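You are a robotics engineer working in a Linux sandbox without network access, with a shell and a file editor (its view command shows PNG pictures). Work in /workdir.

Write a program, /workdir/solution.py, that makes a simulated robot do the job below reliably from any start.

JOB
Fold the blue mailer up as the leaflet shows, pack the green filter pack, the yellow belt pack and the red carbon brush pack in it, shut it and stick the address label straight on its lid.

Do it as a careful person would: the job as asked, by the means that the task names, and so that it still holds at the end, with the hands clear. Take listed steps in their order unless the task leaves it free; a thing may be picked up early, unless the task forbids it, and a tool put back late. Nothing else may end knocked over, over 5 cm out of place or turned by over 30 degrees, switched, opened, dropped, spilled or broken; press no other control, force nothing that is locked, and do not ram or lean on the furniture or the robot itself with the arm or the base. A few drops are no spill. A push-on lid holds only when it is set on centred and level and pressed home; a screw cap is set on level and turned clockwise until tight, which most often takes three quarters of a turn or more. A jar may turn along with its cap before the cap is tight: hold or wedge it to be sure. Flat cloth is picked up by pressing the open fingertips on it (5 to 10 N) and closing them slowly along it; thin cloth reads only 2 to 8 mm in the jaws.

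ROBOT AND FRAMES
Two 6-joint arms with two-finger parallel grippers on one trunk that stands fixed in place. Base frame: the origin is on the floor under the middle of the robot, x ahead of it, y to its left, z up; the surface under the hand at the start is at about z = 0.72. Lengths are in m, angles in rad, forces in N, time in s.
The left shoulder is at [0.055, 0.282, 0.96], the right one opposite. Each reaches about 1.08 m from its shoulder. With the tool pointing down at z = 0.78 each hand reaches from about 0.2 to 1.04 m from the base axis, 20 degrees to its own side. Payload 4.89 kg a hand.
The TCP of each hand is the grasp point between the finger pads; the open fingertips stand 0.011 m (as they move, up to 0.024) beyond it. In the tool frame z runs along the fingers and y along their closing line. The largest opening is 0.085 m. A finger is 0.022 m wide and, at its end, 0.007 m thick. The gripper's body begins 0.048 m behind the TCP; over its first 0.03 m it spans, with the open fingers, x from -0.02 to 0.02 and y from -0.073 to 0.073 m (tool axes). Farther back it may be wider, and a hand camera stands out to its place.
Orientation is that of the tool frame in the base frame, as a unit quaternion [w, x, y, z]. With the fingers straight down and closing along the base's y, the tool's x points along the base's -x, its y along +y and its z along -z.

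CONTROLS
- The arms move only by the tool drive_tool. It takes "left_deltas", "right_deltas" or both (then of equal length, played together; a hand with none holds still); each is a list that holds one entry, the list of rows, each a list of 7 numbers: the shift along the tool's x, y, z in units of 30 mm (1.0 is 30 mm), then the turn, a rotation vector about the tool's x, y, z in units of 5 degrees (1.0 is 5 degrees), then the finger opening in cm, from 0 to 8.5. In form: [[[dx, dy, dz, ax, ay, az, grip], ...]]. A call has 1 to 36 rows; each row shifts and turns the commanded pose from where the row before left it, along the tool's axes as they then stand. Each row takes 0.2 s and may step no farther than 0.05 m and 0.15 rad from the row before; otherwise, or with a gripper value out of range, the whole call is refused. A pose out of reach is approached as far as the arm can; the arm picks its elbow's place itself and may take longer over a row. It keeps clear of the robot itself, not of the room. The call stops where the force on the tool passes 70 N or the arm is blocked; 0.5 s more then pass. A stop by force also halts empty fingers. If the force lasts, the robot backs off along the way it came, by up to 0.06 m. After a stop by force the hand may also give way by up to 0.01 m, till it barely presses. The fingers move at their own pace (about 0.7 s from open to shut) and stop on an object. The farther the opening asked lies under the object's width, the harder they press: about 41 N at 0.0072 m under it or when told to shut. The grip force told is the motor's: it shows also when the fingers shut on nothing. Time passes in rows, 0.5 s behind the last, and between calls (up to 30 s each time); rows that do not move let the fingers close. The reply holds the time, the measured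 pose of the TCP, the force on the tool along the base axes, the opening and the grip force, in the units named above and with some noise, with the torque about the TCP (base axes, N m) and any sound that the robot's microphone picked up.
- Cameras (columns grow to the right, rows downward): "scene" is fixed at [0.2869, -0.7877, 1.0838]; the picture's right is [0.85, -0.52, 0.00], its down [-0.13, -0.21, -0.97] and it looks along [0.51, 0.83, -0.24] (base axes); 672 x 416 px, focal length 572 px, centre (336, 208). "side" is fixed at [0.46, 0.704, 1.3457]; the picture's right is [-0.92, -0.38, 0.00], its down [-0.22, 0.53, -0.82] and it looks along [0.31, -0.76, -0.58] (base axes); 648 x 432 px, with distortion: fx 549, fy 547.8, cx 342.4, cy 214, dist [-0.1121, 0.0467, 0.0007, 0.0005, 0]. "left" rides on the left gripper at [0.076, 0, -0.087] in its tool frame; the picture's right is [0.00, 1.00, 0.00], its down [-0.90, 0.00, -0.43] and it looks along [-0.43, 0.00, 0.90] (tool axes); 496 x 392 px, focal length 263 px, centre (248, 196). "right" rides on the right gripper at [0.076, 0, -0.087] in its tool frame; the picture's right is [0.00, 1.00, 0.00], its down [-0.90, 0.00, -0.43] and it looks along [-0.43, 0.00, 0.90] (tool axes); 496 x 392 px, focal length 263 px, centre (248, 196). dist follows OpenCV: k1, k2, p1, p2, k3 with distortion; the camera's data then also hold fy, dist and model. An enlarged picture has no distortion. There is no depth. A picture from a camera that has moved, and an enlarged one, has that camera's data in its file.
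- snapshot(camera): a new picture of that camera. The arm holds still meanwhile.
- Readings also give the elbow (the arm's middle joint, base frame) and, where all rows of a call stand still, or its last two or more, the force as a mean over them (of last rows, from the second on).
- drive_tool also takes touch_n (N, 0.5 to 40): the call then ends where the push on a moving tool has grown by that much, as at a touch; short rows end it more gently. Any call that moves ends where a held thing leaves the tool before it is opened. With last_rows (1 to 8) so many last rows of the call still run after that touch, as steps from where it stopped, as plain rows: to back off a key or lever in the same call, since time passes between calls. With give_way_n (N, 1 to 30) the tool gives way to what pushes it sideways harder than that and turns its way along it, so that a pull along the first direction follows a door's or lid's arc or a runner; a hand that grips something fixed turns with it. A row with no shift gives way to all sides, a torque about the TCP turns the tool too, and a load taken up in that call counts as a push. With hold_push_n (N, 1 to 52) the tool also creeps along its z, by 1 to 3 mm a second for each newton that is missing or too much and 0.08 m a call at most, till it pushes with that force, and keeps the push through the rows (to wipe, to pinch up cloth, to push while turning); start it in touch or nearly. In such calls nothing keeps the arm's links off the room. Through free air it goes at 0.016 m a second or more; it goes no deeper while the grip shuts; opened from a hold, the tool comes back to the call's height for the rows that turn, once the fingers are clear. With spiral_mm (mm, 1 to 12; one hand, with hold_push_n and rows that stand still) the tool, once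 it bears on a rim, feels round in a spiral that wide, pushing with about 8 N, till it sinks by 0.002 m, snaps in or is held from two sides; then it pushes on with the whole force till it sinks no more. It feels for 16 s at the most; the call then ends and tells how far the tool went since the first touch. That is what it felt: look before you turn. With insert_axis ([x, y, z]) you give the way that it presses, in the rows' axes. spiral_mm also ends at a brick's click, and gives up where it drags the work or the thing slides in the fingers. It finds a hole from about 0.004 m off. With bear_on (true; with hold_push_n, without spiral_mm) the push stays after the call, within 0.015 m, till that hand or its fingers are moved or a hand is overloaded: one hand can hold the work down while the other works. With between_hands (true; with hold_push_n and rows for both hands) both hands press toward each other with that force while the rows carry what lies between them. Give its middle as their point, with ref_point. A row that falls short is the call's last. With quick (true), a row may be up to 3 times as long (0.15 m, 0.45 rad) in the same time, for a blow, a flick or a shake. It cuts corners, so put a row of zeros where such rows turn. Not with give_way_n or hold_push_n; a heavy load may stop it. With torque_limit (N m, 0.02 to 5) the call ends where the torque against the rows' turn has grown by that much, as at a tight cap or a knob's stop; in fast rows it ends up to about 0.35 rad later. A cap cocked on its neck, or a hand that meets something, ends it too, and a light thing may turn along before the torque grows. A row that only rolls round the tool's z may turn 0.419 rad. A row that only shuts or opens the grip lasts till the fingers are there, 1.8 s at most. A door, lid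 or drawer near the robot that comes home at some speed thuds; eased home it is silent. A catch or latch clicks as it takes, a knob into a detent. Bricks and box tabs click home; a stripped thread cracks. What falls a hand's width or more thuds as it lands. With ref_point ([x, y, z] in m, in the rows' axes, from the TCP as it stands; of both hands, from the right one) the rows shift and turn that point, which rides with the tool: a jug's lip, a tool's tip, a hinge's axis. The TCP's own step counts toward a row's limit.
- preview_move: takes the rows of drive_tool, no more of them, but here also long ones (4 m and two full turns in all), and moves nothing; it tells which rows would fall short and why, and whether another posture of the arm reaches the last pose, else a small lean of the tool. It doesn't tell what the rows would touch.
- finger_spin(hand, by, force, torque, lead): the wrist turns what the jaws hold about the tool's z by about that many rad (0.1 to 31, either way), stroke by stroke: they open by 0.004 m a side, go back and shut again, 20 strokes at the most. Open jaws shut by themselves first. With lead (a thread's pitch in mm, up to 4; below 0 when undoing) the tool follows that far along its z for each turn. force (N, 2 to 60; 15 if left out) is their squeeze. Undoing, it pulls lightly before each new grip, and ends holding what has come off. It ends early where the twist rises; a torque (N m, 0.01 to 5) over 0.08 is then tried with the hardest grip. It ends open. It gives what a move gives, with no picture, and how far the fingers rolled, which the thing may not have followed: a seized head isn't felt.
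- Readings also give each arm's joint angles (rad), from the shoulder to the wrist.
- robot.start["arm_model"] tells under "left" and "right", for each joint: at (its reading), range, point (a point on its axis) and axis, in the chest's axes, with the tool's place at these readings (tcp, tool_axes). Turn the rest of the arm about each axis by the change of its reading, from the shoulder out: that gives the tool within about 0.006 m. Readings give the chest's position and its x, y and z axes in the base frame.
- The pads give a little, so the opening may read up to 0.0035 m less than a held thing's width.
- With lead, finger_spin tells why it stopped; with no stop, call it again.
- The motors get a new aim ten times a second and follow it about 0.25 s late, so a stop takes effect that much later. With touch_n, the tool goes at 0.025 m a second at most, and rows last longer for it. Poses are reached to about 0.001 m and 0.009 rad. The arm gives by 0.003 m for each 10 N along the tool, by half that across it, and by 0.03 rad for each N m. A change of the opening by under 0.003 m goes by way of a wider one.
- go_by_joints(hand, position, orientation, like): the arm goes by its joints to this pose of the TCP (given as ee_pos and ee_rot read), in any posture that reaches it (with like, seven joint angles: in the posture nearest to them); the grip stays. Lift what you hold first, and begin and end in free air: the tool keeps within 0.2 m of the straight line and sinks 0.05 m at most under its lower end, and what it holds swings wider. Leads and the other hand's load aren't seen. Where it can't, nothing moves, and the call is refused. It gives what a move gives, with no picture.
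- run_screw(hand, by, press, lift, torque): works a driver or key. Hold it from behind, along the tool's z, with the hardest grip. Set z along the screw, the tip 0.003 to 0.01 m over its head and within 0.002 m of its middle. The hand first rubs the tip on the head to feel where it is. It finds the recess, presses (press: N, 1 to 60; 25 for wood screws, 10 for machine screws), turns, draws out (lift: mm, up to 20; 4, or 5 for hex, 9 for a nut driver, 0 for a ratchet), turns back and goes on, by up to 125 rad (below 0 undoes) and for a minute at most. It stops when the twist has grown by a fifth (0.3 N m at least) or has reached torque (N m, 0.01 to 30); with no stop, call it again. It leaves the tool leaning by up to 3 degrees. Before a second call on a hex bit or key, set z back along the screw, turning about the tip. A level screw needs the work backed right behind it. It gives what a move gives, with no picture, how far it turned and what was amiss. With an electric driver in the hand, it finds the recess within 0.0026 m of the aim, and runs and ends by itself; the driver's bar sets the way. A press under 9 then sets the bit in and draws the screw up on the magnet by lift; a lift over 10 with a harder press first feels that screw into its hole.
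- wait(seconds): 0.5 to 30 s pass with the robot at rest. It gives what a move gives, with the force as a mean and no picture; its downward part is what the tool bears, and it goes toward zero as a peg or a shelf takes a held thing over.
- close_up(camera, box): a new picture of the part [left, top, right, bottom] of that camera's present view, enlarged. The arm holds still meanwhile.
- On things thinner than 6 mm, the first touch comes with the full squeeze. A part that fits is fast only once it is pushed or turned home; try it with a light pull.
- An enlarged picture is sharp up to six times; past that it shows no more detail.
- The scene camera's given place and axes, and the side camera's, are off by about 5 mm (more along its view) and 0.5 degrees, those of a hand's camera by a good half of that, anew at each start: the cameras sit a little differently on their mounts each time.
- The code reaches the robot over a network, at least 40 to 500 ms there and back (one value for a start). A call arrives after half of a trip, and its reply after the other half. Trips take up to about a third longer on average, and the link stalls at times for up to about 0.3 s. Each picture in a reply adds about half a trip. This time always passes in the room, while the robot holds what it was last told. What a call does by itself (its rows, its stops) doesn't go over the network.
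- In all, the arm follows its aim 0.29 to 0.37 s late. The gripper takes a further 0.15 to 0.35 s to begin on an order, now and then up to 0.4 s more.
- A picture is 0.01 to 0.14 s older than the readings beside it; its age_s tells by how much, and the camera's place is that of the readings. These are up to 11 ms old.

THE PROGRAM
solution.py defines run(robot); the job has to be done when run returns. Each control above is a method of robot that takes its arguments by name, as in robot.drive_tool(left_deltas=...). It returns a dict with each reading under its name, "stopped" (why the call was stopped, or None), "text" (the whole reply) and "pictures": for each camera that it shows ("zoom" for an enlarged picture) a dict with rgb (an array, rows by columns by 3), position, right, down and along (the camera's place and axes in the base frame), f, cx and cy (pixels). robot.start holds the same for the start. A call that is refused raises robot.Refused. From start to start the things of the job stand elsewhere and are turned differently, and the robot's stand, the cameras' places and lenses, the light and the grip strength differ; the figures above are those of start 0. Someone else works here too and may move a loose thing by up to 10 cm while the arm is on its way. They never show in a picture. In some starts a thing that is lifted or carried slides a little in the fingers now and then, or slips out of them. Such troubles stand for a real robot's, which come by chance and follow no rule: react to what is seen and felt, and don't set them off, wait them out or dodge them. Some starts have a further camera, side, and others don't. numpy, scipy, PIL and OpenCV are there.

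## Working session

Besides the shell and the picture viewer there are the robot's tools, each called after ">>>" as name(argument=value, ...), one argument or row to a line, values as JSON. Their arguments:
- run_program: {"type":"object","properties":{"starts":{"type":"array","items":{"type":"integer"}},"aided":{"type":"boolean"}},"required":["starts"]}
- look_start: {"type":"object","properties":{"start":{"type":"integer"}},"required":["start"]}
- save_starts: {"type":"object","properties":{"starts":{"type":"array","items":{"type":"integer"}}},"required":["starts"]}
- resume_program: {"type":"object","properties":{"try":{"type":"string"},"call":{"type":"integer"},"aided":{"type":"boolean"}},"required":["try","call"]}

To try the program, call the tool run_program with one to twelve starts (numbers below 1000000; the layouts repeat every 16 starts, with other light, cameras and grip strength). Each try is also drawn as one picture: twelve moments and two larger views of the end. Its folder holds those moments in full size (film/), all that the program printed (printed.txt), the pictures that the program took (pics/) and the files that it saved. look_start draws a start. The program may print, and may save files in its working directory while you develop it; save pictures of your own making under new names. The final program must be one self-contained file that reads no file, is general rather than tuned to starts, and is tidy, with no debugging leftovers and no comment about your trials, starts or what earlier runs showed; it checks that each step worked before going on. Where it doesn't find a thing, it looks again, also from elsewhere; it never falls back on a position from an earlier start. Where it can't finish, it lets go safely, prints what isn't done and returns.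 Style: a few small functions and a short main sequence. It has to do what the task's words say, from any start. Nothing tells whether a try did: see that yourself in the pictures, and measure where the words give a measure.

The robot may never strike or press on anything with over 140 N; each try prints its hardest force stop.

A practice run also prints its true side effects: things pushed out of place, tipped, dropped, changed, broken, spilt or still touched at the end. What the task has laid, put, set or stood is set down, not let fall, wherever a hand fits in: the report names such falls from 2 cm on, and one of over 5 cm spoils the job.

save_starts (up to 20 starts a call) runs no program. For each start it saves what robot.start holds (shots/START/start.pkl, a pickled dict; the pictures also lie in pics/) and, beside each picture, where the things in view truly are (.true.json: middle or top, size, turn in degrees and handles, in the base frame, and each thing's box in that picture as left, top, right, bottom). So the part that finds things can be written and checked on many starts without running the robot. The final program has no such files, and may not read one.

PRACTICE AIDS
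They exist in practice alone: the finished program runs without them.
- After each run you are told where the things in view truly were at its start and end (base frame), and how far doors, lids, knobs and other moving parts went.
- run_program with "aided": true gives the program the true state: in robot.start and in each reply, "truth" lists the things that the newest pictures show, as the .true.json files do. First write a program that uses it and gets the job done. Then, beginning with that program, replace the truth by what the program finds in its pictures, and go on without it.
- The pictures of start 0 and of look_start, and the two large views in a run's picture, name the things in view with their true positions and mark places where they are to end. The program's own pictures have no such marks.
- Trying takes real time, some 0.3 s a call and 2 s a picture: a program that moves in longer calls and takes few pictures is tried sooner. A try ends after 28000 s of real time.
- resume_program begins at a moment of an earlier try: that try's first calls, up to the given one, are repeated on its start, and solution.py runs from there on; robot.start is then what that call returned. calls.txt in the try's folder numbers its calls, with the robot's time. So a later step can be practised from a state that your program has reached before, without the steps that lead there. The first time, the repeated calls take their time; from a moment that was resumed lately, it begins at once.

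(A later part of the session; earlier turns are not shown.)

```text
truly, parts that move: blue mailer right inner wall turns from 90 (shut) to 0 (open) degrees: 0 at the start, 0 to 105.8 on the way, 86.3 at the end; blue mailer right wall top turns from 90 (shut) to 0 (open) degrees: 0 at the start, -0.4 to 94.9 on the way, 93.1 at the end; blue mailer right outer wall turns from 90 (shut) to 0 (open) degrees: -0 at the start, -0.1 to 90.4 on the way, 89.6 at the end; blue mailer right front ear turns from 90 (shut) to 0 (open) degrees: -0 at the start, -27.9 to 164.5 on the way, 89.5 at the end; blue mailer right back ear turns from 90 (shut) to 0 (open) degrees: 0 at the start, -32.1 to 157.5 on the way, 89.5 at the end; blue mailer left lid wing turns from 90 (shut) to 0 (open) degrees: 0 at the start, 0 to 160.1 on the way, 89.5 at the end; blue mailer front wall turns from 90 (shut) to 0 (open) degrees: 0 at the start, 0 to 147.1 on the way, 89.1 at the end; blue mailer left back ear turns from 90 (shut) to 0 (open) degrees: 0 at the start, -32.1 to 156.4 on the way, 89.5 at the end
The mailer is folded, packed, shut and labelled.

start 221: the program ran to its end; ended at 932 s after 358 calls; force stops 0; side effects: none; picture: runs/104_start221/film.png
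truly, at the start (base frame, m): blue mailer middle [0.757, -0.003, 0.721], turned -101.0 degrees; green filter pack middle [0.711, 0.273, 0.729], turned 153.0 degrees; blue mailer inside top [0.761, -0.004, 0.723], turned -101.0 degrees; yellow belt pack middle [0.933, 0.309, 0.728], turned 33.0 degrees; red carbon brush pack middle [0.749, 0.366, 0.729], turned -96.0 degrees; address label middle [0.897, -0.288, 0.795], turned -98.0 degrees; blue mailer right front ear middle [0.652, -0.103, 0.721], turned to -0.0 degrees (shut 90.0, open 0.0); blue mailer front wall middle [0.673, 0.013, 0.721], turned to 0.0 degrees (shut 90.0, open 0.0); blue mailer right wall top middle [0.725, -0.165, 0.721], turned to 0.0 degrees (shut 90.0, open 0.0); blue mailer right outer wall middle [0.732, -0.131, 0.721], turned to -0.0 degrees (shut 90.0, open 0.0); blue mailer right inner wall middle [0.719, -0.198, 0.721], turned to 0.0 degrees (shut 90.0, open 0.0); blue mailer right back ear middle [0.816, -0.135, 0.721], turned to 0.0 degrees (shut 90.0, open 0.0); blue mailer left front ear middle [0.697, 0.129, 0.721], turned to -0.0 degrees (shut 90.0, open 0.0)
truly, at the end (base frame, m): blue mailer middle [0.708, -0.07, 0.721], turned -91.0 degrees; green filter pack middle [0.711, -0.123, 0.732], turned 178.0 degrees; blue mailer inside top [0.712, -0.07, 0.723], turned -91.0 degrees; yellow belt pack middle [0.715, -0.065, 0.731], turned -2.0 degrees; red carbon brush pack middle [0.714, -0.012, 0.732], turned 0.0 degrees; address label middle [0.708, -0.089, 0.784], turned -91.0 degrees; blue mailer right wall top middle [0.706, -0.165, 0.785], turned to 86.5 degrees (shut 90.0, open 0.0); blue mailer left wall top middle [0.711, 0.025, 0.784], turned to 90.7 degrees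 (shut 90.0, open 0.0); blue mailer right lid wing middle [0.708, -0.157, 0.759], turned to 89.1 degrees (shut 90.0, open 0.0); blue mailer right front ear middle [0.676, -0.164, 0.752], turned to 89.5 degrees (shut 90.0, open 0.0); blue mailer right outer wall middle [0.706, -0.168, 0.753], turned to 89.6 degrees (shut 90.0, open 0.0); blue mailer left front ear middle [0.68, 0.026, 0.752], turned to 89.5 degrees (shut 90.0, open 0.0); blue mailer left lid wing middle [0.712, 0.016, 0.759], turned to 91.5 degrees (shut 90.0, open 0.0); blue mailer left outer wall middle [0.711, 0.029, 0.753], turned to 89.6 degrees (shut 90.0, open 0.0); blue mailer right inner wall middle [0.706, -0.161, 0.754], turned to 92.8 degrees (shut 90.0, open 0.0); blue mailer left inner wall middle [0.71, 0.021, 0.753], turned to 88.6 degrees (shut 90.0, open 0.0)
truly, parts that move: blue mailer right front ear turns from 90 (shut) to 0 (open) degrees: -0 at the start, -34.4 to 163.9 on the way, 89.5 at the end; blue mailer front wall turns from 90 (shut) to 0 (open) degrees: 0 at the start, 0 to 148.6 on the way, 89.1 at the end; blue mailer right wall top turns from 90 (shut) to 0 (open) degrees: 0 at the start, -0.4 to 88 on the way, 86.5 at the end; blue mailer right outer wall turns from 90 (shut) to 0 (open) degrees: -0 at the start, -0.1 to 90.5 on the way, 89.6 at the end; blue mailer right inner wall turns from 90 (shut) to 0 (open) degrees: 0 at the start, 0 to 109.7 on the way, 92.8 at the end; blue mailer right back ear turns from 90 (shut) to 0 (open) degrees: 0 at the start, -34.4 to 156.6 on the way, 89.5 at the end; blue mailer left front ear turns from 90 (shut) to 0 (open) degrees: -0 at the start, -34.4 to 163.8 on the way, 89.5 at the end; blue mailer left inner wall turns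 from 90 (shut) to 0 (open) degrees: 0 at the start, 0 to 109.6 on the way, 88.6 at the end
The mailer is folded, packed, shut and labelled.

start 222: the program ran to its end; ended at 1002 s after 391 calls; force stops 0; side effects: none; picture: runs/104_start222/film.png
truly, at the start (base frame, m): blue mailer middle [0.732, 0.098, 0.721], turned -74.0 degrees; green filter pack middle [0.871, 0.426, 0.729], turned 87.0 degrees; blue mailer inside top [0.736, 0.099, 0.723], turned -74.0 degrees; yellow belt pack middle [0.669, 0.439, 0.728], turned -99.0 degrees; red carbon brush pack middle [0.819, 0.322, 0.729], turned 169.0 degrees; address label middle [0.771, -0.206, 0.795], turned -113.0 degrees; blue mailer right front ear middle [0.683, -0.038, 0.721], turned to -0.0 degrees (shut 90.0, open 0.0); blue mailer front wall middle [0.65, 0.076, 0.721], turned to 0.0 degrees (shut 90.0, open 0.0); blue mailer left inner wall middle [0.678, 0.29, 0.721], turned to 0.0 degrees (shut 90.0, open 0.0); blue mailer right outer wall middle [0.767, -0.027, 0.721], turned to -0.0 degrees (shut 90.0, open 0.0); blue mailer right wall top middle [0.776, -0.06, 0.721], turned to 0.0 degrees (shut 90.0, open 0.0); blue mailer left wall top middle [0.688, 0.257, 0.721], turned to 0.0 degrees (shut 90.0, open 0.0); blue mailer right inner wall middle [0.786, -0.093, 0.721], turned to 0.0 degrees (shut 90.0, open 0.0); blue mailer left outer wall middle [0.697, 0.224, 0.721], turned to -0.0 degrees (shut 90.0, open 0.0); blue mailer left front ear middle [0.62, 0.19, 0.721], turned to -0.0 degrees (shut 90.0, open 0.0); label feeder middle [0.815, -0.225, 0.757], turned -113.0 degrees
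truly, at the end (base frame, m): blue mailer middle [0.655, 0.156, 0.721], turned -98.0 degrees; green filter pack middle [0.659, 0.16, 0.732], turned -8.0 degrees; blue mailer inside top [0.659, 0.156, 0.723], turned -98.0 degrees; yellow belt pack middle [0.648, 0.099, 0.731], turned 171.0 degrees; red carbon brush pack middle [0.668, 0.213, 0.732], turned 172.0 degrees; address label middle [0.654, 0.138, 0.784], turned -98.0 degrees; blue mailer right wall top middle [0.642, 0.062, 0.785], turned to 89.9 degrees (shut 90.0, open 0.0); blue mailer left wall top middle [0.669, 0.25, 0.784], turned to 92.0 degrees (shut 90.0, open 0.0); blue mailer right lid wing middle [0.644, 0.07, 0.759], turned to 89.2 degrees (shut 90.0, open 0.0); blue mailer right front ear middle [0.612, 0.066, 0.752], turned to 89.5 degrees (shut 90.0, open 0.0); blue mailer right outer wall middle [0.641, 0.059, 0.753], turned to 89.6 degrees (shut 90.0, open 0.0); blue mailer left lid wing middle [0.669, 0.242, 0.759], turned to 90.2 degrees (shut 90.0, open 0.0); blue mailer left front ear middle [0.638, 0.255, 0.752], turned to 89.5 degrees (shut 90.0, open 0.0); blue mailer right inner wall middle [0.642, 0.066, 0.754], turned to 89.4 degrees (shut 90.0, open 0.0); blue mailer left outer wall middle [0.669, 0.254, 0.753], turned to 89.6 degrees (shut 90.0, open 0.0); blue mailer left inner wall middle [0.668, 0.247, 0.753], turned to 87.3 degrees (shut 90.0, open 0.0)
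truly, parts that move: blue mailer right front ear turns from 90 (shut) to 0 (open) degrees: -0 at the start, -46.3 to 168.6 on the way, 89.5 at the end; blue mailer front wall turns from 90 (shut) to 0 (open) degrees: 0 at the start, 0 to 151.7 on the way, 89.1 at the end; blue mailer left inner wall turns from 90 (shut) to 0 (open) degrees: 0 at the start, 0 to 110.4 on the way, 87.3 at the end; blue mailer right outer wall turns from 90 (shut) to 0 (open) degrees: -0 at the start, -0 to 90.5 on the way, 89.6 at the end; blue mailer right wall top turns from 90 (shut) to 0 (open) degrees: 0 at the start, -0.3 to 92.2 on the way, 89.9 at the end; blue mailer left wall top turns from 90 (shut) to 0 (open) degrees: 0 at the start, 0 to 93.3 on the way, 92 at the end; blue mailer right inner wall turns from 90 (shut) to 0 (open) degrees: 0 at the start, 0 to 109.9 on the way, 89.4 at the end; blue mailer left outer wall turns from 90 (shut) to 0 (open) degrees: -0 at the start, -0.1 to 90.4 on the way, 89.6 at the end
The mailer is folded, packed, shut and labelled.

start 223: the program ran to its end; ended at 881 s after 372 calls; force stops 0; side effects: none; picture: runs/104_start223/film.png
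truly, at the start (base frame, m): blue mailer middle [0.713, -0.056, 0.721], turned -79.0 degrees; green filter pack middle [0.773, 0.216, 0.729], turned 50.0 degrees; blue mailer inside top [0.717, -0.055, 0.723], turned -79.0 degrees; yellow belt pack middle [0.983, 0.263, 0.728], turned -132.0 degrees; red carbon brush pack middle [1.004, 0.14, 0.729], turned -107.0 degrees; address label middle [0.859, -0.393, 0.795], turned -90.0 degrees; blue mailer right front ear middle [0.654, -0.188, 0.721], turned to -0.0 degrees (shut 90.0, open 0.0); blue mailer front wall middle [0.63, -0.072, 0.721], turned to -0.0 degrees (shut 90.0, open 0.0); blue mailer left inner wall middle [0.675, 0.14, 0.721], turned to 0.0 degrees (shut 90.0, open 0.0); blue mailer right outer wall middle [0.738, -0.183, 0.721], turned to -0.0 degrees (shut 90.0, open 0.0); blue mailer right wall top middle [0.745, -0.217, 0.721], turned to 0.0 degrees (shut 90.0, open 0.0); blue mailer right inner wall middle [0.751, -0.251, 0.721], turned to 0.0 degrees (shut 90.0, open 0.0); blue mailer left wall top middle [0.681, 0.106, 0.721], turned to 0.0 degrees (shut 90.0, open 0.0); blue mailer left outer wall middle [0.688, 0.072, 0.721], turned to -0.0 degrees (shut 90.0, open 0.0); blue mailer left front ear middle [0.608, 0.045, 0.721], turned to -0.0 degrees (shut 90.0, open 0.0); blue mailer right back ear middle [0.818, -0.156, 0.721], turned to 0.0 degrees (shut 90.0, open 0.0)
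truly, at the end (base frame, m): blue mailer middle [0.705, -0.049, 0.721], turned -87.0 degrees; green filter pack middle [0.711, -0.099, 0.732], turned 2.0 degrees; blue mailer inside top [0.709, -0.048, 0.723], turned -87.0 degrees; yellow belt pack middle [0.708, 0.008, 0.731], turned -177.0 degrees; red carbon brush pack middle [0.707, -0.043, 0.732], turned -177.0 degrees; address label middle [0.71, -0.068, 0.784], turned -87.0 degrees; blue mailer right wall top middle [0.71, -0.144, 0.785], turned to 90.1 degrees (shut 90.0, open 0.0); blue mailer left wall top middle [0.701, 0.046, 0.784], turned to 91.9 degrees (shut 90.0, open 0.0); blue mailer right lid wing middle [0.711, -0.136, 0.759], turned to 89.1 degrees (shut 90.0, open 0.0); blue mailer right front ear middle [0.68, -0.145, 0.752], turned to 89.5 degrees (shut 90.0, open 0.0); blue mailer right outer wall middle [0.71, -0.147, 0.753], turned to 89.6 degrees (shut 90.0, open 0.0); blue mailer left front ear middle [0.67, 0.045, 0.752], turned to 89.5 degrees (shut 90.0, open 0.0); blue mailer left lid wing middle [0.702, 0.037, 0.759], turned to 92.2 degrees (shut 90.0, open 0.0); blue mailer left outer wall middle [0.7, 0.05, 0.753], turned to 89.6 degrees (shut 90.0, open 0.0); blue mailer right inner wall middle [0.71, -0.14, 0.754], turned to 89.2 degrees (shut 90.0, open 0.0); blue mailer left inner wall middle [0.701, 0.043, 0.753], turned to 87.4 degrees (shut 90.0, open 0.0)
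truly, parts that move: blue mailer right front ear turns from 90 (shut) to 0 (open) degrees: -0 at the start, -38.5 to 165.3 on the way, 89.5 at the end; blue mailer front wall turns from 90 (shut) to 0 (open) degrees: -0 at the start, -0 to 149.7 on the way, 89.1 at the end; blue mailer left inner wall turns from 90 (shut) to 0 (open) degrees: 0 at the start, 0 to 109.5 on the way, 87.4 at the end; blue mailer right outer wall turns from 90 (shut) to 0 (open) degrees: -0 at the start, -0 to 90.5 on the way, 89.6 at the end; blue mailer right wall top turns from 90 (shut) to 0 (open) degrees: 0 at the start, -0.3 to 91.6 on the way, 90.1 at the end; blue mailer right inner wall turns from 90 (shut) to 0 (open) degrees: 0 at the start, 0 to 110.3 on the way, 89.2 at the end; blue mailer left wall top turns from 90 (shut) to 0 (open) degrees: 0 at the start, 0 to 93.8 on the way, 91.9 at the end; blue mailer left outer wall turns from 90 (shut) to 0 (open) degrees: -0 at the start, -0 to 90.4 on the way, 89.6 at the end
The mailer is folded, packed, shut and labelled.

start 224: the program ran to its end; ended at 1043 s after 439 calls; force stops 0; side effects: none; picture: runs/104_start224/film.png
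truly, at the start (base frame, m): blue mailer middle [0.676, -0.041, 0.721], turned -92.0 degrees; green filter pack middle [0.752, 0.267, 0.729], turned -176.0 degrees; blue mailer inside top [0.68, -0.041, 0.723], turned -92.0 degrees; yellow belt pack middle [0.934, 0.267, 0.728], turned 32.0 degrees; red carbon brush pack middle [0.905, 0.148, 0.729], turned -23.0 degrees; address label middle [0.806, -0.305, 0.795], turned -128.0 degrees; blue mailer left inner wall middle [0.684, 0.158, 0.721], turned to 0.0 degrees (shut 90.0, open 0.0); blue mailer right front ear middle [0.587, -0.155, 0.721], turned to -0.0 degrees (shut 90.0, open 0.0); blue mailer left wall top middle [0.683, 0.124, 0.721], turned to 0.0 degrees (shut 90.0, open 0.0); blue mailer right inner wall middle [0.667, -0.239, 0.721], turned to 0.0 degrees (shut 90.0, open 0.0); blue mailer right wall top middle [0.669, -0.205, 0.721], turned to 0.0 degrees (shut 90.0, open 0.0); blue mailer right outer wall middle [0.67, -0.17, 0.721], turned to -0.0 degrees (shut 90.0, open 0.0); blue mailer left front ear middle [0.597, 0.081, 0.721], turned to -0.0 degrees (shut 90.0, open 0.0); blue mailer left outer wall middle [0.682, 0.089, 0.721], turned to -0.0 degrees (shut 90.0, open 0.0); blue mailer front wall middle [0.591, -0.037, 0.721], turned to 0.0 degrees (shut 90.0, open 0.0); blue mailer left back ear middle [0.765, 0.074, 0.721], turned to 0.0 degrees (shut 90.0, open 0.0)
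truly, at the end (base frame, m): blue mailer middle [0.657, -0.017, 0.721], turned -98.0 degrees; green filter pack middle [0.652, -0.07, 0.732], turned 171.0 degrees; blue mailer inside top [0.661, -0.017, 0.723], turned -98.0 degrees; yellow belt pack middle [0.663, -0.01, 0.731], turned -8.0 degrees; red carbon brush pack middle [0.671, 0.038, 0.732], turned -9.0 degrees; address label middle [0.655, -0.035, 0.784], turned -98.0 degrees; blue mailer right wall top middle [0.645, -0.111, 0.785], turned to 86.2 degrees (shut 90.0, open 0.0); blue mailer left wall top middle [0.67, 0.078, 0.784], turned to 92.6 degrees (shut 90.0, open 0.0); blue mailer left lid wing middle [0.67, 0.07, 0.759], turned to 90.0 degrees (shut 90.0, open 0.0); blue mailer left front ear middle [0.64, 0.082, 0.752], turned to 89.5 degrees (shut 90.0, open 0.0); blue mailer right front ear middle [0.614, -0.107, 0.752], turned to 89.5 degrees (shut 90.0, open 0.0); blue mailer right lid wing middle [0.647, -0.102, 0.759], turned to 91.3 degrees (shut 90.0, open 0.0); blue mailer left outer wall middle [0.671, 0.081, 0.753], turned to 89.6 degrees (shut 90.0, open 0.0); blue mailer right outer wall middle [0.644, -0.114, 0.753], turned to 89.6 degrees (shut 90.0, open 0.0); blue mailer right inner wall middle [0.645, -0.107, 0.754], turned to 93.1 degrees (shut 90.0, open 0.0); blue mailer left inner wall middle [0.67, 0.074, 0.753], turned to 86.7 degrees (shut 90.0, open 0.0)
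truly, parts that move: blue mailer left inner wall turns from 90 (shut) to 0 (open) degrees: 0 at the start, -0.2 to 109.4 on the way, 86.7 at the end; blue mailer right front ear turns from 90 (shut) to 0 (open) degrees: -0 at the start, -45.7 to 165.9 on the way, 89.5 at the end; blue mailer left wall top turns from 90 (shut) to 0 (open) degrees: 0 at the start, 0 to 99 on the way, 92.6 at the end; blue mailer right inner wall turns from 90 (shut) to 0 (open) degrees: 0 at the start, 0 to 108.3 on the way, 93.1 at the end; blue mailer right wall top turns from 90 (shut) to 0 (open) degrees: 0 at the start, -0.4 to 87.9 on the way, 86.2 at the end; blue mailer right outer wall turns from 90 (shut) to 0 (open) degrees: -0 at the start, -0 to 90.5 on the way, 89.6 at the end; blue mailer left front ear turns from 90 (shut) to 0 (open) degrees: -0 at the start, -45.7 to 161.8 on the way, 89.5 at the end; blue mailer left outer wall turns from 90 (shut) to 0 (open) degrees: -0 at the start, -0.1 to 90.4 on the way, 89.6 at the end
Trouble: the back crease stands at -0 degrees
The mailer is folded, packed, shut and labelled.

start 225: the program ran to its end; ended at 841 s after 371 calls; force stops 0; side effects: none; picture: runs/104_start225/film.png
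truly, at the start (base frame, m): blue mailer middle [0.741, -0.013, 0.721], turned -69.0 degrees; green filter pack middle [0.719, 0.281, 0.729], turned 59.0 degrees; blue mailer inside top [0.745, -0.012, 0.723], turned -69.0 degrees; yellow belt pack middle [0.877, 0.22, 0.728], turned 165.0 degrees; red carbon brush pack middle [0.879, 0.302, 0.729], turned 55.0 degrees; address label middle [0.92, -0.245, 0.795], turned -100.0 degrees; blue mailer left inner wall middle [0.671, 0.173, 0.721], turned to 0.0 degrees (shut 90.0, open 0.0); blue mailer left wall top middle [0.683, 0.141, 0.721], turned to 0.0 degrees (shut 90.0, open 0.0); blue mailer left front ear middle [0.621, 0.068, 0.721], turned to -0.0 degrees (shut 90.0, open 0.0); blue mailer left outer wall middle [0.696, 0.108, 0.721], turned to -0.0 degrees (shut 90.0, open 0.0); blue mailer right front ear middle [0.705, -0.154, 0.721], turned to -0.0 degrees (shut 90.0, open 0.0); blue mailer right inner wall middle [0.812, -0.2, 0.721], turned to 0.0 degrees (shut 90.0, open 0.0); blue mailer left back ear middle [0.778, 0.127, 0.721], turned to 0.0 degrees (shut 90.0, open 0.0); blue mailer right wall top middle [0.8, -0.168, 0.721], turned to 0.0 degrees (shut 90.0, open 0.0); blue mailer right outer wall middle [0.787, -0.135, 0.721], turned to -0.0 degrees (shut 90.0, open 0.0); blue mailer front wall middle [0.662, -0.043, 0.721], turned to -0.0 degrees (shut 90.0, open 0.0)
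truly, at the end (base frame, m): blue mailer middle [0.705, -0.042, 0.721], turned -86.0 degrees; green filter pack middle [0.709, -0.094, 0.732], turned 4.0 degrees; blue mailer inside top [0.709, -0.042, 0.723], turned -86.0 degrees; yellow belt pack middle [0.705, 0.014, 0.731], turned -175.0 degrees; red carbon brush pack middle [0.706, -0.041, 0.732], turned 4.0 degrees; address label middle [0.705, -0.059, 0.784], turned -86.0 degrees; blue mailer left wall top middle [0.699, 0.053, 0.784], turned to 90.7 degrees (shut 90.0, open 0.0); blue mailer right wall top middle [0.711, -0.137, 0.785], turned to 86.4 degrees (shut 90.0, open 0.0); blue mailer left front ear middle [0.668, 0.051, 0.752], turned to 89.5 degrees (shut 90.0, open 0.0); blue mailer left lid wing middle [0.7, 0.045, 0.759], turned to 90.1 degrees (shut 90.0, open 0.0); blue mailer right lid wing middle [0.712, -0.128, 0.759], turned to 90.7 degrees (shut 90.0, open 0.0); blue mailer right front ear middle [0.681, -0.139, 0.752], turned to 89.5 degrees (shut 90.0, open 0.0); blue mailer left outer wall middle [0.698, 0.056, 0.753], turned to 89.6 degrees (shut 90.0, open 0.0); blue mailer right outer wall middle [0.712, -0.14, 0.753], turned to 89.6 degrees (shut 90.0, open 0.0); blue mailer left inner wall middle [0.699, 0.049, 0.753], turned to 88.7 degrees (shut 90.0, open 0.0); blue mailer right inner wall middle [0.711, -0.133, 0.754], turned to 92.9 degrees (shut 90.0, open 0.0)
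truly, parts that move: blue mailer left inner wall turns from 90 (shut) to 0 (open) degrees: 0 at the start, 0 to 107.7 on the way, 88.7 at the end; blue mailer left wall top turns from 90 (shut) to 0 (open) degrees: 0 at the start, 0 to 91.8 on the way, 90.7 at the end; blue mailer left front ear turns from 90 (shut) to 0 (open) degrees: -0 at the start, -40.8 to 168 on the way, 89.5 at the end; blue mailer left outer wall turns from 90 (shut) to 0 (open) degrees: -0 at the start, -0 to 90.4 on the way, 89.6 at the end; blue mailer right front ear turns from 90 (shut) to 0 (open) degrees: -0 at the start, -40.8 to 159.2 on the way, 89.5 at the end; blue mailer right inner wall turns from 90 (shut) to 0 (open) degrees: 0 at the start, 0 to 107.4 on the way, 92.9 at the end; blue mailer left back ear turns from 90 (shut) to 0 (open) degrees: 0 at the start, -33.5 to 156.6 on the way, 89.5 at the end; blue mailer right wall top turns from 90 (shut) to 0 (open) degrees: 0 at the start, -0.4 to 87.9 on the way, 86.4 at the end
The mailer is folded, packed, shut and labelled.

start 226: the program ran to its end; ended at 1066 s after 451 calls; force stops 0; side effects: none; picture: runs/104_start226/film.png
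truly, at the start (base frame, m): blue mailer middle [0.745, 0.058, 0.721], turned -127.0 degrees; green filter pack middle [0.79, 0.37, 0.729], turned 119.0 degrees; blue mailer inside top [0.748, 0.055, 0.723], turned -127.0 degrees; yellow belt pack middle [0.92, 0.256, 0.728], turned 121.0 degrees; red carbon brush pack middle [1.009, 0.125, 0.729], turned -59.0 degrees; address label middle [0.83, -0.299, 0.795], turned -95.0 degrees; blue mailer right inner wall middle [0.625, -0.101, 0.721], turned to 0.0 degrees (shut 90.0, open 0.0); blue mailer left front ear middle [0.75, 0.202, 0.721], turned to -0.0 degrees (shut 90.0, open 0.0); blue mailer right wall top middle [0.646, -0.074, 0.721], turned to 0.0 degrees (shut 90.0, open 0.0); blue mailer right back ear middle [0.74, -0.087, 0.721], turned to 0.0 degrees (shut 90.0, open 0.0); blue mailer right outer wall middle [0.667, -0.046, 0.721], turned to -0.0 degrees (shut 90.0, open 0.0); blue mailer right lid wing middle [0.813, -0.132, 0.721], turned to 0.0 degrees (shut 90.0, open 0.0); blue mailer left inner wall middle [0.865, 0.216, 0.721], turned to 0.0 degrees (shut 90.0, open 0.0); blue mailer left wall top middle [0.844, 0.189, 0.721], turned to 0.0 degrees (shut 90.0, open 0.0); blue mailer left outer wall middle [0.823, 0.161, 0.721], turned to -0.0 degrees (shut 90.0, open 0.0); blue mailer front wall middle [0.677, 0.109, 0.721], turned to 0.0 degrees (shut 90.0, open 0.0)
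truly, at the end (base frame, m): blue mailer middle [0.703, 0.062, 0.721], turned -94.0 degrees; green filter pack middle [0.703, 0.009, 0.732], turned 175.0 degrees; blue mailer inside top [0.707, 0.062, 0.723], turned -94.0 degrees; yellow belt pack middle [0.712, 0.116, 0.731], turned 176.0 degrees; red carbon brush pack middle [0.706, 0.068, 0.732], turned -5.0 degrees; address label middle [0.702, 0.044, 0.784], turned -95.0 degrees; blue mailer right wall top middle [0.695, -0.033, 0.785], turned to 85.0 degrees (shut 90.0, open 0.0); blue mailer left wall top middle [0.71, 0.157, 0.784], turned to 92.0 degrees (shut 90.0, open 0.0); blue mailer right lid wing middle [0.697, -0.025, 0.759], turned to 89.6 degrees (shut 90.0, open 0.0); blue mailer right front ear middle [0.665, -0.03, 0.752], turned to 89.5 degrees (shut 90.0, open 0.0); blue mailer right outer wall middle [0.695, -0.036, 0.753], turned to 89.6 degrees (shut 90.0, open 0.0); blue mailer left lid wing middle [0.711, 0.149, 0.759], turned to 90.1 degrees (shut 90.0, open 0.0); blue mailer left front ear middle [0.68, 0.159, 0.752], turned to 89.5 degrees (shut 90.0, open 0.0); blue mailer left outer wall middle [0.711, 0.16, 0.753], turned to 89.6 degrees (shut 90.0, open 0.0); blue mailer right inner wall middle [0.696, -0.029, 0.754], turned to 94.3 degrees (shut 90.0, open 0.0); blue mailer left inner wall middle [0.71, 0.153, 0.753], turned to 87.4 degrees (shut 90.0, open 0.0)
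truly, parts that move: blue mailer right inner wall turns from 90 (shut) to 0 (open) degrees: 0 at the start, 0 to 110.1 on the way, 94.3 at the end; blue mailer left front ear turns from 90 (shut) to 0 (open) degrees: -0 at the start, -51.7 to 163.6 on the way, 89.5 at the end; blue mailer right wall top turns from 90 (shut) to 0 (open) degrees: 0 at the start, -0.3 to 86.6 on the way, 85 at the end; blue mailer right back ear turns from 90 (shut) to 0 (open) degrees: 0 at the start, -30.6 to 156.5 on the way, 89.5 at the end; blue mailer right outer wall turns from 90 (shut) to 0 (open) degrees: -0 at the start, -0 to 90.6 on the way, 89.6 at the end; blue mailer right lid wing turns from 90 (shut) to 0 (open) degrees: 0 at the start, 0 to 165 on the way, 89.6 at the end; blue mailer left inner wall turns from 90 (shut) to 0 (open) degrees: 0 at the start, -0.1 to 108.6 on the way, 87.4 at the end; blue mailer left wall top turns from 90 (shut) to 0 (open) degrees: 0 at the start, 0 to 93.4 on the way, 92 at the end
Trouble: the front crease stands at 53 degrees
Trouble: the mailer does not lie as it was first seen
The mailer is folded, packed, shut and labelled.

start 227: the program ran to its end; ended at 859 s after 368 calls; force stops 0; side effects: none; picture: runs/104_start227/film.png
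truly, at the start (base frame, m): blue mailer middle [0.711, 0.025, 0.721], turned -114.0 degrees; green filter pack middle [0.737, 0.313, 0.729], turned 150.0 degrees; blue mailer inside top [0.715, 0.023, 0.723], turned -114.0 degrees; yellow belt pack middle [1.025, 0.352, 0.728], turned 100.0 degrees; red carbon brush pack middle [0.957, 0.2, 0.729], turned -137.0 degrees; address label middle [0.909, -0.281, 0.795], turned -94.0 degrees; blue mailer right inner wall middle [0.631, -0.157, 0.721], turned to 0.0 degrees (shut 90.0, open 0.0); blue mailer right wall top middle [0.645, -0.126, 0.721], turned to 0.0 degrees (shut 90.0, open 0.0); blue mailer right outer wall middle [0.659, -0.094, 0.721], turned to -0.0 degrees (shut 90.0, open 0.0); blue mailer right front ear middle [0.587, -0.05, 0.721], turned to -0.0 degrees (shut 90.0, open 0.0); blue mailer right back ear middle [0.74, -0.117, 0.721], turned to 0.0 degrees (shut 90.0, open 0.0); blue mailer left inner wall middle [0.791, 0.207, 0.721], turned to 0.0 degrees (shut 90.0, open 0.0); blue mailer left wall top middle [0.777, 0.176, 0.721], turned to 0.0 degrees (shut 90.0, open 0.0); blue mailer left front ear middle [0.682, 0.167, 0.721], turned to -0.0 degrees (shut 90.0, open 0.0); blue mailer left outer wall middle [0.763, 0.144, 0.721], turned to -0.0 degrees (shut 90.0, open 0.0); blue mailer right lid wing middle [0.821, -0.144, 0.721], turned to 0.0 degrees (shut 90.0, open 0.0)
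truly, at the end (base frame, m): blue mailer middle [0.659, 0.035, 0.721], turned -94.0 degrees; green filter pack middle [0.659, -0.019, 0.732], turned 175.0 degrees; blue mailer inside top [0.663, 0.035, 0.723], turned -94.0 degrees; yellow belt pack middle [0.665, 0.041, 0.731], turned 176.0 degrees; red carbon brush pack middle [0.665, 0.093, 0.732], turned 177.0 degrees; address label middle [0.659, 0.017, 0.784], turned -95.0 degrees; blue mailer right wall top middle [0.653, -0.06, 0.785], turned to 88.3 degrees (shut 90.0, open 0.0); blue mailer left wall top middle [0.666, 0.13, 0.784], turned to 93.2 degrees (shut 90.0, open 0.0); blue mailer right lid wing middle [0.655, -0.052, 0.759], turned to 89.4 degrees (shut 90.0, open 0.0); blue mailer left lid wing middle [0.666, 0.122, 0.759], turned to 90.3 degrees (shut 90.0, open 0.0); blue mailer right front ear middle [0.622, -0.058, 0.752], turned to 89.5 degrees (shut 90.0, open 0.0); blue mailer left front ear middle [0.635, 0.132, 0.752], turned to 89.5 degrees (shut 90.0, open 0.0); blue mailer right outer wall middle [0.652, -0.063, 0.753], turned to 89.6 degrees (shut 90.0, open 0.0); blue mailer left outer wall middle [0.666, 0.134, 0.753], turned to 89.6 degrees (shut 90.0, open 0.0); blue mailer right inner wall middle [0.653, -0.056, 0.754], turned to 91.0 degrees (shut 90.0, open 0.0); blue mailer left inner wall middle [0.665, 0.126, 0.753], turned to 86.2 degrees (shut 90.0, open 0.0)
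truly, parts that move: blue mailer right inner wall turns from 90 (shut) to 0 (open) degrees: 0 at the start, 0 to 109.7 on the way, 91 at the end; blue mailer right wall top turns from 90 (shut) to 0 (open) degrees: 0 at the start, -0.4 to 90 on the way, 88.3 at the end; blue mailer right outer wall turns from 90 (shut) to 0 (open) degrees: -0 at the start, -0 to 90.5 on the way, 89.6 at the end; blue mailer right front ear turns from 90 (shut) to 0 (open) degrees: -0 at the start, -37.8 to 167.8 on the way, 89.5 at the end; blue mailer right back ear turns from 90 (shut) to 0 (open) degrees: 0 at the start, -33.5 to 154.2 on the way, 89.5 at the end; blue mailer left inner wall turns from 90 (shut) to 0 (open) degrees: 0 at the start, 0 to 109.2 on the way, 86.2 at the end; blue mailer left wall top turns from 90 (shut) to 0 (open) degrees: 0 at the start, 0 to 99 on the way, 93.2 at the end; blue mailer left front ear turns from 90 (shut) to 0 (open) degrees: -0 at the start, -37.8 to 160.9 on the way, 89.5 at the end
The mailer is folded, packed, shut and labelled.

start 228: the program ran to its end; ended at 845 s after 370 calls; force stops 0; side effects: none; picture: runs/104_start228/film.png
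truly, at the start (base frame, m): blue mailer middle [0.684, -0.075, 0.721], turned -84.0 degrees; green filter pack middle [0.689, 0.254, 0.729], turned 144.0 degrees; blue mailer inside top [0.688, -0.075, 0.723], turned -84.0 degrees; yellow belt pack middle [0.839, 0.262, 0.728], turned -49.0 degrees; red carbon brush pack middle [0.92, 0.137, 0.729], turned 74.0 degrees; address label middle [0.921, -0.377, 0.795], turned -94.0 degrees; blue mailer left inner wall middle [0.664, 0.123, 0.721], turned to 0.0 degrees (shut 90.0, open 0.0); blue mailer left wall top middle [0.667, 0.089, 0.721], turned to 0.0 degrees (shut 90.0, open 0.0); blue mailer left outer wall middle [0.671, 0.054, 0.721], turned to -0.0 degrees (shut 90.0, open 0.0); blue mailer right front ear middle [0.612, -0.201, 0.721], turned to -0.0 degrees (shut 90.0, open 0.0); blue mailer left front ear middle [0.588, 0.034, 0.721], turned to -0.0 degrees (shut 90.0, open 0.0); blue mailer left back ear middle [0.755, 0.051, 0.721], turned to 0.0 degrees (shut 90.0, open 0.0); blue mailer right outer wall middle [0.697, -0.204, 0.721], turned to -0.0 degrees (shut 90.0, open 0.0); blue mailer right wall top middle [0.7, -0.239, 0.721], turned to 0.0 degrees (shut 90.0, open 0.0); blue mailer front wall middle [0.599, -0.084, 0.721], turned to 0.0 degrees (shut 90.0, open 0.0); blue mailer right inner wall middle [0.704, -0.273, 0.721], turned to 0.0 degrees (shut 90.0, open 0.0)
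truly, at the end (base frame, m): blue mailer middle [0.655, -0.04, 0.721], turned -87.0 degrees; green filter pack middle [0.658, -0.091, 0.732], turned -176.0 degrees; blue mailer inside top [0.659, -0.039, 0.723], turned -87.0 degrees; yellow belt pack middle [0.652, 0.017, 0.731], turned 4.0 degrees; red carbon brush pack middle [0.658, -0.038, 0.732], turned -177.0 degrees; address label middle [0.658, -0.059, 0.784], turned -87.0 degrees; blue mailer right wall top middle [0.66, -0.135, 0.785], turned to 86.8 degrees (shut 90.0, open 0.0); blue mailer left wall top middle [0.65, 0.055, 0.784], turned to 90.6 degrees (shut 90.0, open 0.0); blue mailer right lid wing middle [0.661, -0.126, 0.759], turned to 89.8 degrees (shut 90.0, open 0.0); blue mailer left lid wing middle [0.652, 0.047, 0.759], turned to 90.9 degrees (shut 90.0, open 0.0); blue mailer left front ear middle [0.62, 0.054, 0.752], turned to 89.5 degrees (shut 90.0, open 0.0); blue mailer right front ear middle [0.63, -0.136, 0.752], turned to 89.5 degrees (shut 90.0, open 0.0); blue mailer left outer wall middle [0.65, 0.059, 0.753], turned to 89.6 degrees (shut 90.0, open 0.0); blue mailer right outer wall middle [0.66, -0.138, 0.753], turned to 89.6 degrees (shut 90.0, open 0.0); blue mailer right inner wall middle [0.66, -0.131, 0.754], turned to 92.5 degrees (shut 90.0, open 0.0); blue mailer left inner wall middle [0.65, 0.052, 0.753], turned to 88.7 degrees (shut 90.0, open 0.0)
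truly, parts that move: blue mailer left inner wall turns from 90 (shut) to 0 (open) degrees: 0 at the start, 0 to 110 on the way, 88.7 at the end; blue mailer left wall top turns from 90 (shut) to 0 (open) degrees: 0 at the start, 0 to 91.8 on the way, 90.6 at the end; blue mailer left outer wall turns from 90 (shut) to 0 (open) degrees: -0 at the start, -0.1 to 90.4 on the way, 89.6 at the end; blue mailer right front ear turns from 90 (shut) to 0 (open) degrees: -0 at the start, -36.1 to 164.6 on the way, 89.5 at the end; blue mailer left front ear turns from 90 (shut) to 0 (open) degrees: -0 at the start, -36.1 to 165.7 on the way, 89.5 at the end; blue mailer left back ear turns from 90 (shut) to 0 (open) degrees: 0 at the start, -33.4 to 157.3 on the way, 89.5 at the end; blue mailer right outer wall turns from 90 (shut) to 0 (open) degrees: -0 at the start, -0 to 90.4 on the way, 89.6 at the end; blue mailer right wall top turns from 90 (shut) to 0 (open) degrees: 0 at the start, -0.3 to 87.8 on the way, 86.8 at the end
The mailer is folded, packed, shut and labelled.

start 229: the program ran to its end; ended at 1030 s after 389 calls; force stops 0; side effects: none; picture: runs/104_start229/film.png
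truly, at the start (base frame, m): blue mailer middle [0.717, -0.102, 0.721], turned -90.0 degrees; green filter pack middle [0.909, 0.164, 0.729], turned 133.0 degrees; blue mailer inside top [0.721, -0.102, 0.723], turned -90.0 degrees; yellow belt pack middle [0.662, 0.253, 0.728], turned 48.0 degrees; red carbon brush pack middle [0.968, 0.061, 0.729], turned -178.0 degrees; address label middle [0.852, -0.356, 0.795], turned -53.0 degrees; blue mailer right front ear middle [0.634, -0.221, 0.721], turned to -0.0 degrees (shut 90.0, open 0.0); blue mailer front wall middle [0.632, -0.103, 0.721], turned to 0.0 degrees (shut 90.0, open 0.0); blue mailer left inner wall middle [0.716, 0.097, 0.721], turned to 0.0 degrees (shut 90.0, open 0.0); blue mailer right outer wall middle [0.718, -0.232, 0.721], turned to -0.0 degrees (shut 90.0, open 0.0); blue mailer right wall top middle [0.718, -0.267, 0.721], turned to 0.0 degrees (shut 90.0, open 0.0); blue mailer left wall top middle [0.716, 0.063, 0.721], turned to 0.0 degrees (shut 90.0, open 0.0); blue mailer right inner wall middle [0.718, -0.301, 0.721], turned to 0.0 degrees (shut 90.0, open 0.0); blue mailer left front ear middle [0.633, 0.016, 0.721], turned to -0.0 degrees (shut 90.0, open 0.0); blue mailer left outer wall middle [0.716, 0.028, 0.721], turned to -0.0 degrees (shut 90.0, open 0.0); blue mailer right back ear middle [0.801, -0.22, 0.721], turned to 0.0 degrees (shut 90.0, open 0.0)
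truly, at the end (base frame, m): blue mailer middle [0.651, -0.029, 0.721], turned -87.0 degrees; green filter pack middle [0.649, 0.024, 0.732], turned -176.0 degrees; blue mailer inside top [0.655, -0.029, 0.723], turned -87.0 degrees; yellow belt pack middle [0.658, -0.086, 0.731], turned 2.0 degrees; red carbon brush pack middle [0.654, -0.032, 0.732], turned -177.0 degrees; address label middle [0.652, -0.048, 0.784], turned -87.0 degrees; blue mailer right wall top middle [0.656, -0.124, 0.785], turned to 89.2 degrees (shut 90.0, open 0.0); blue mailer left wall top middle [0.646, 0.066, 0.784], turned to 90.9 degrees (shut 90.0, open 0.0); blue mailer right lid wing middle [0.656, -0.116, 0.759], turned to 90.4 degrees (shut 90.0, open 0.0); blue mailer right front ear middle [0.625, -0.126, 0.752], turned to 89.5 degrees (shut 90.0, open 0.0); blue mailer right outer wall middle [0.656, -0.127, 0.753], turned to 89.6 degrees (shut 90.0, open 0.0); blue mailer left front ear middle [0.615, 0.064, 0.752], turned to 89.5 degrees (shut 90.0, open 0.0); blue mailer left lid wing middle [0.647, 0.057, 0.759], turned to 91.6 degrees (shut 90.0, open 0.0); blue mailer left outer wall middle [0.646, 0.069, 0.753], turned to 89.6 degrees (shut 90.0, open 0.0); blue mailer right inner wall middle [0.655, -0.12, 0.754], turned to 90.1 degrees (shut 90.0, open 0.0); blue mailer left inner wall middle [0.646, 0.062, 0.753], turned to 88.4 degrees (shut 90.0, open 0.0)
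truly, parts that move: blue mailer right front ear turns from 90 (shut) to 0 (open) degrees: -0 at the start, -45 to 163.3 on the way, 89.5 at the end; blue mailer front wall turns from 90 (shut) to 0 (open) degrees: 0 at the start, 0 to 151.3 on the way, 89.1 at the end; blue mailer left inner wall turns from 90 (shut) to 0 (open) degrees: 0 at the start, 0 to 108 on the way, 88.4 at the end; blue mailer right outer wall turns from 90 (shut) to 0 (open) degrees: -0 at the start, -0 to 90.5 on the way, 89.6 at the end; blue mailer right wall top turns from 90 (shut) to 0 (open) degrees: 0 at the start, -0.5 to 91 on the way, 89.2 at the end; blue mailer left wall top turns from 90 (shut) to 0 (open) degrees: 0 at the start, 0 to 98.8 on the way, 90.9 at the end; blue mailer right inner wall turns from 90 (shut) to 0 (open) degrees: 0 at the start, 0 to 110.1 on the way, 90.1 at the end; blue mailer left front ear turns from 90 (shut) to 0 (open) degrees: -0 at the start, -45 to 169.1 on the way, 89.5 at the end
The mailer is folded, packed, shut and labelled.
```

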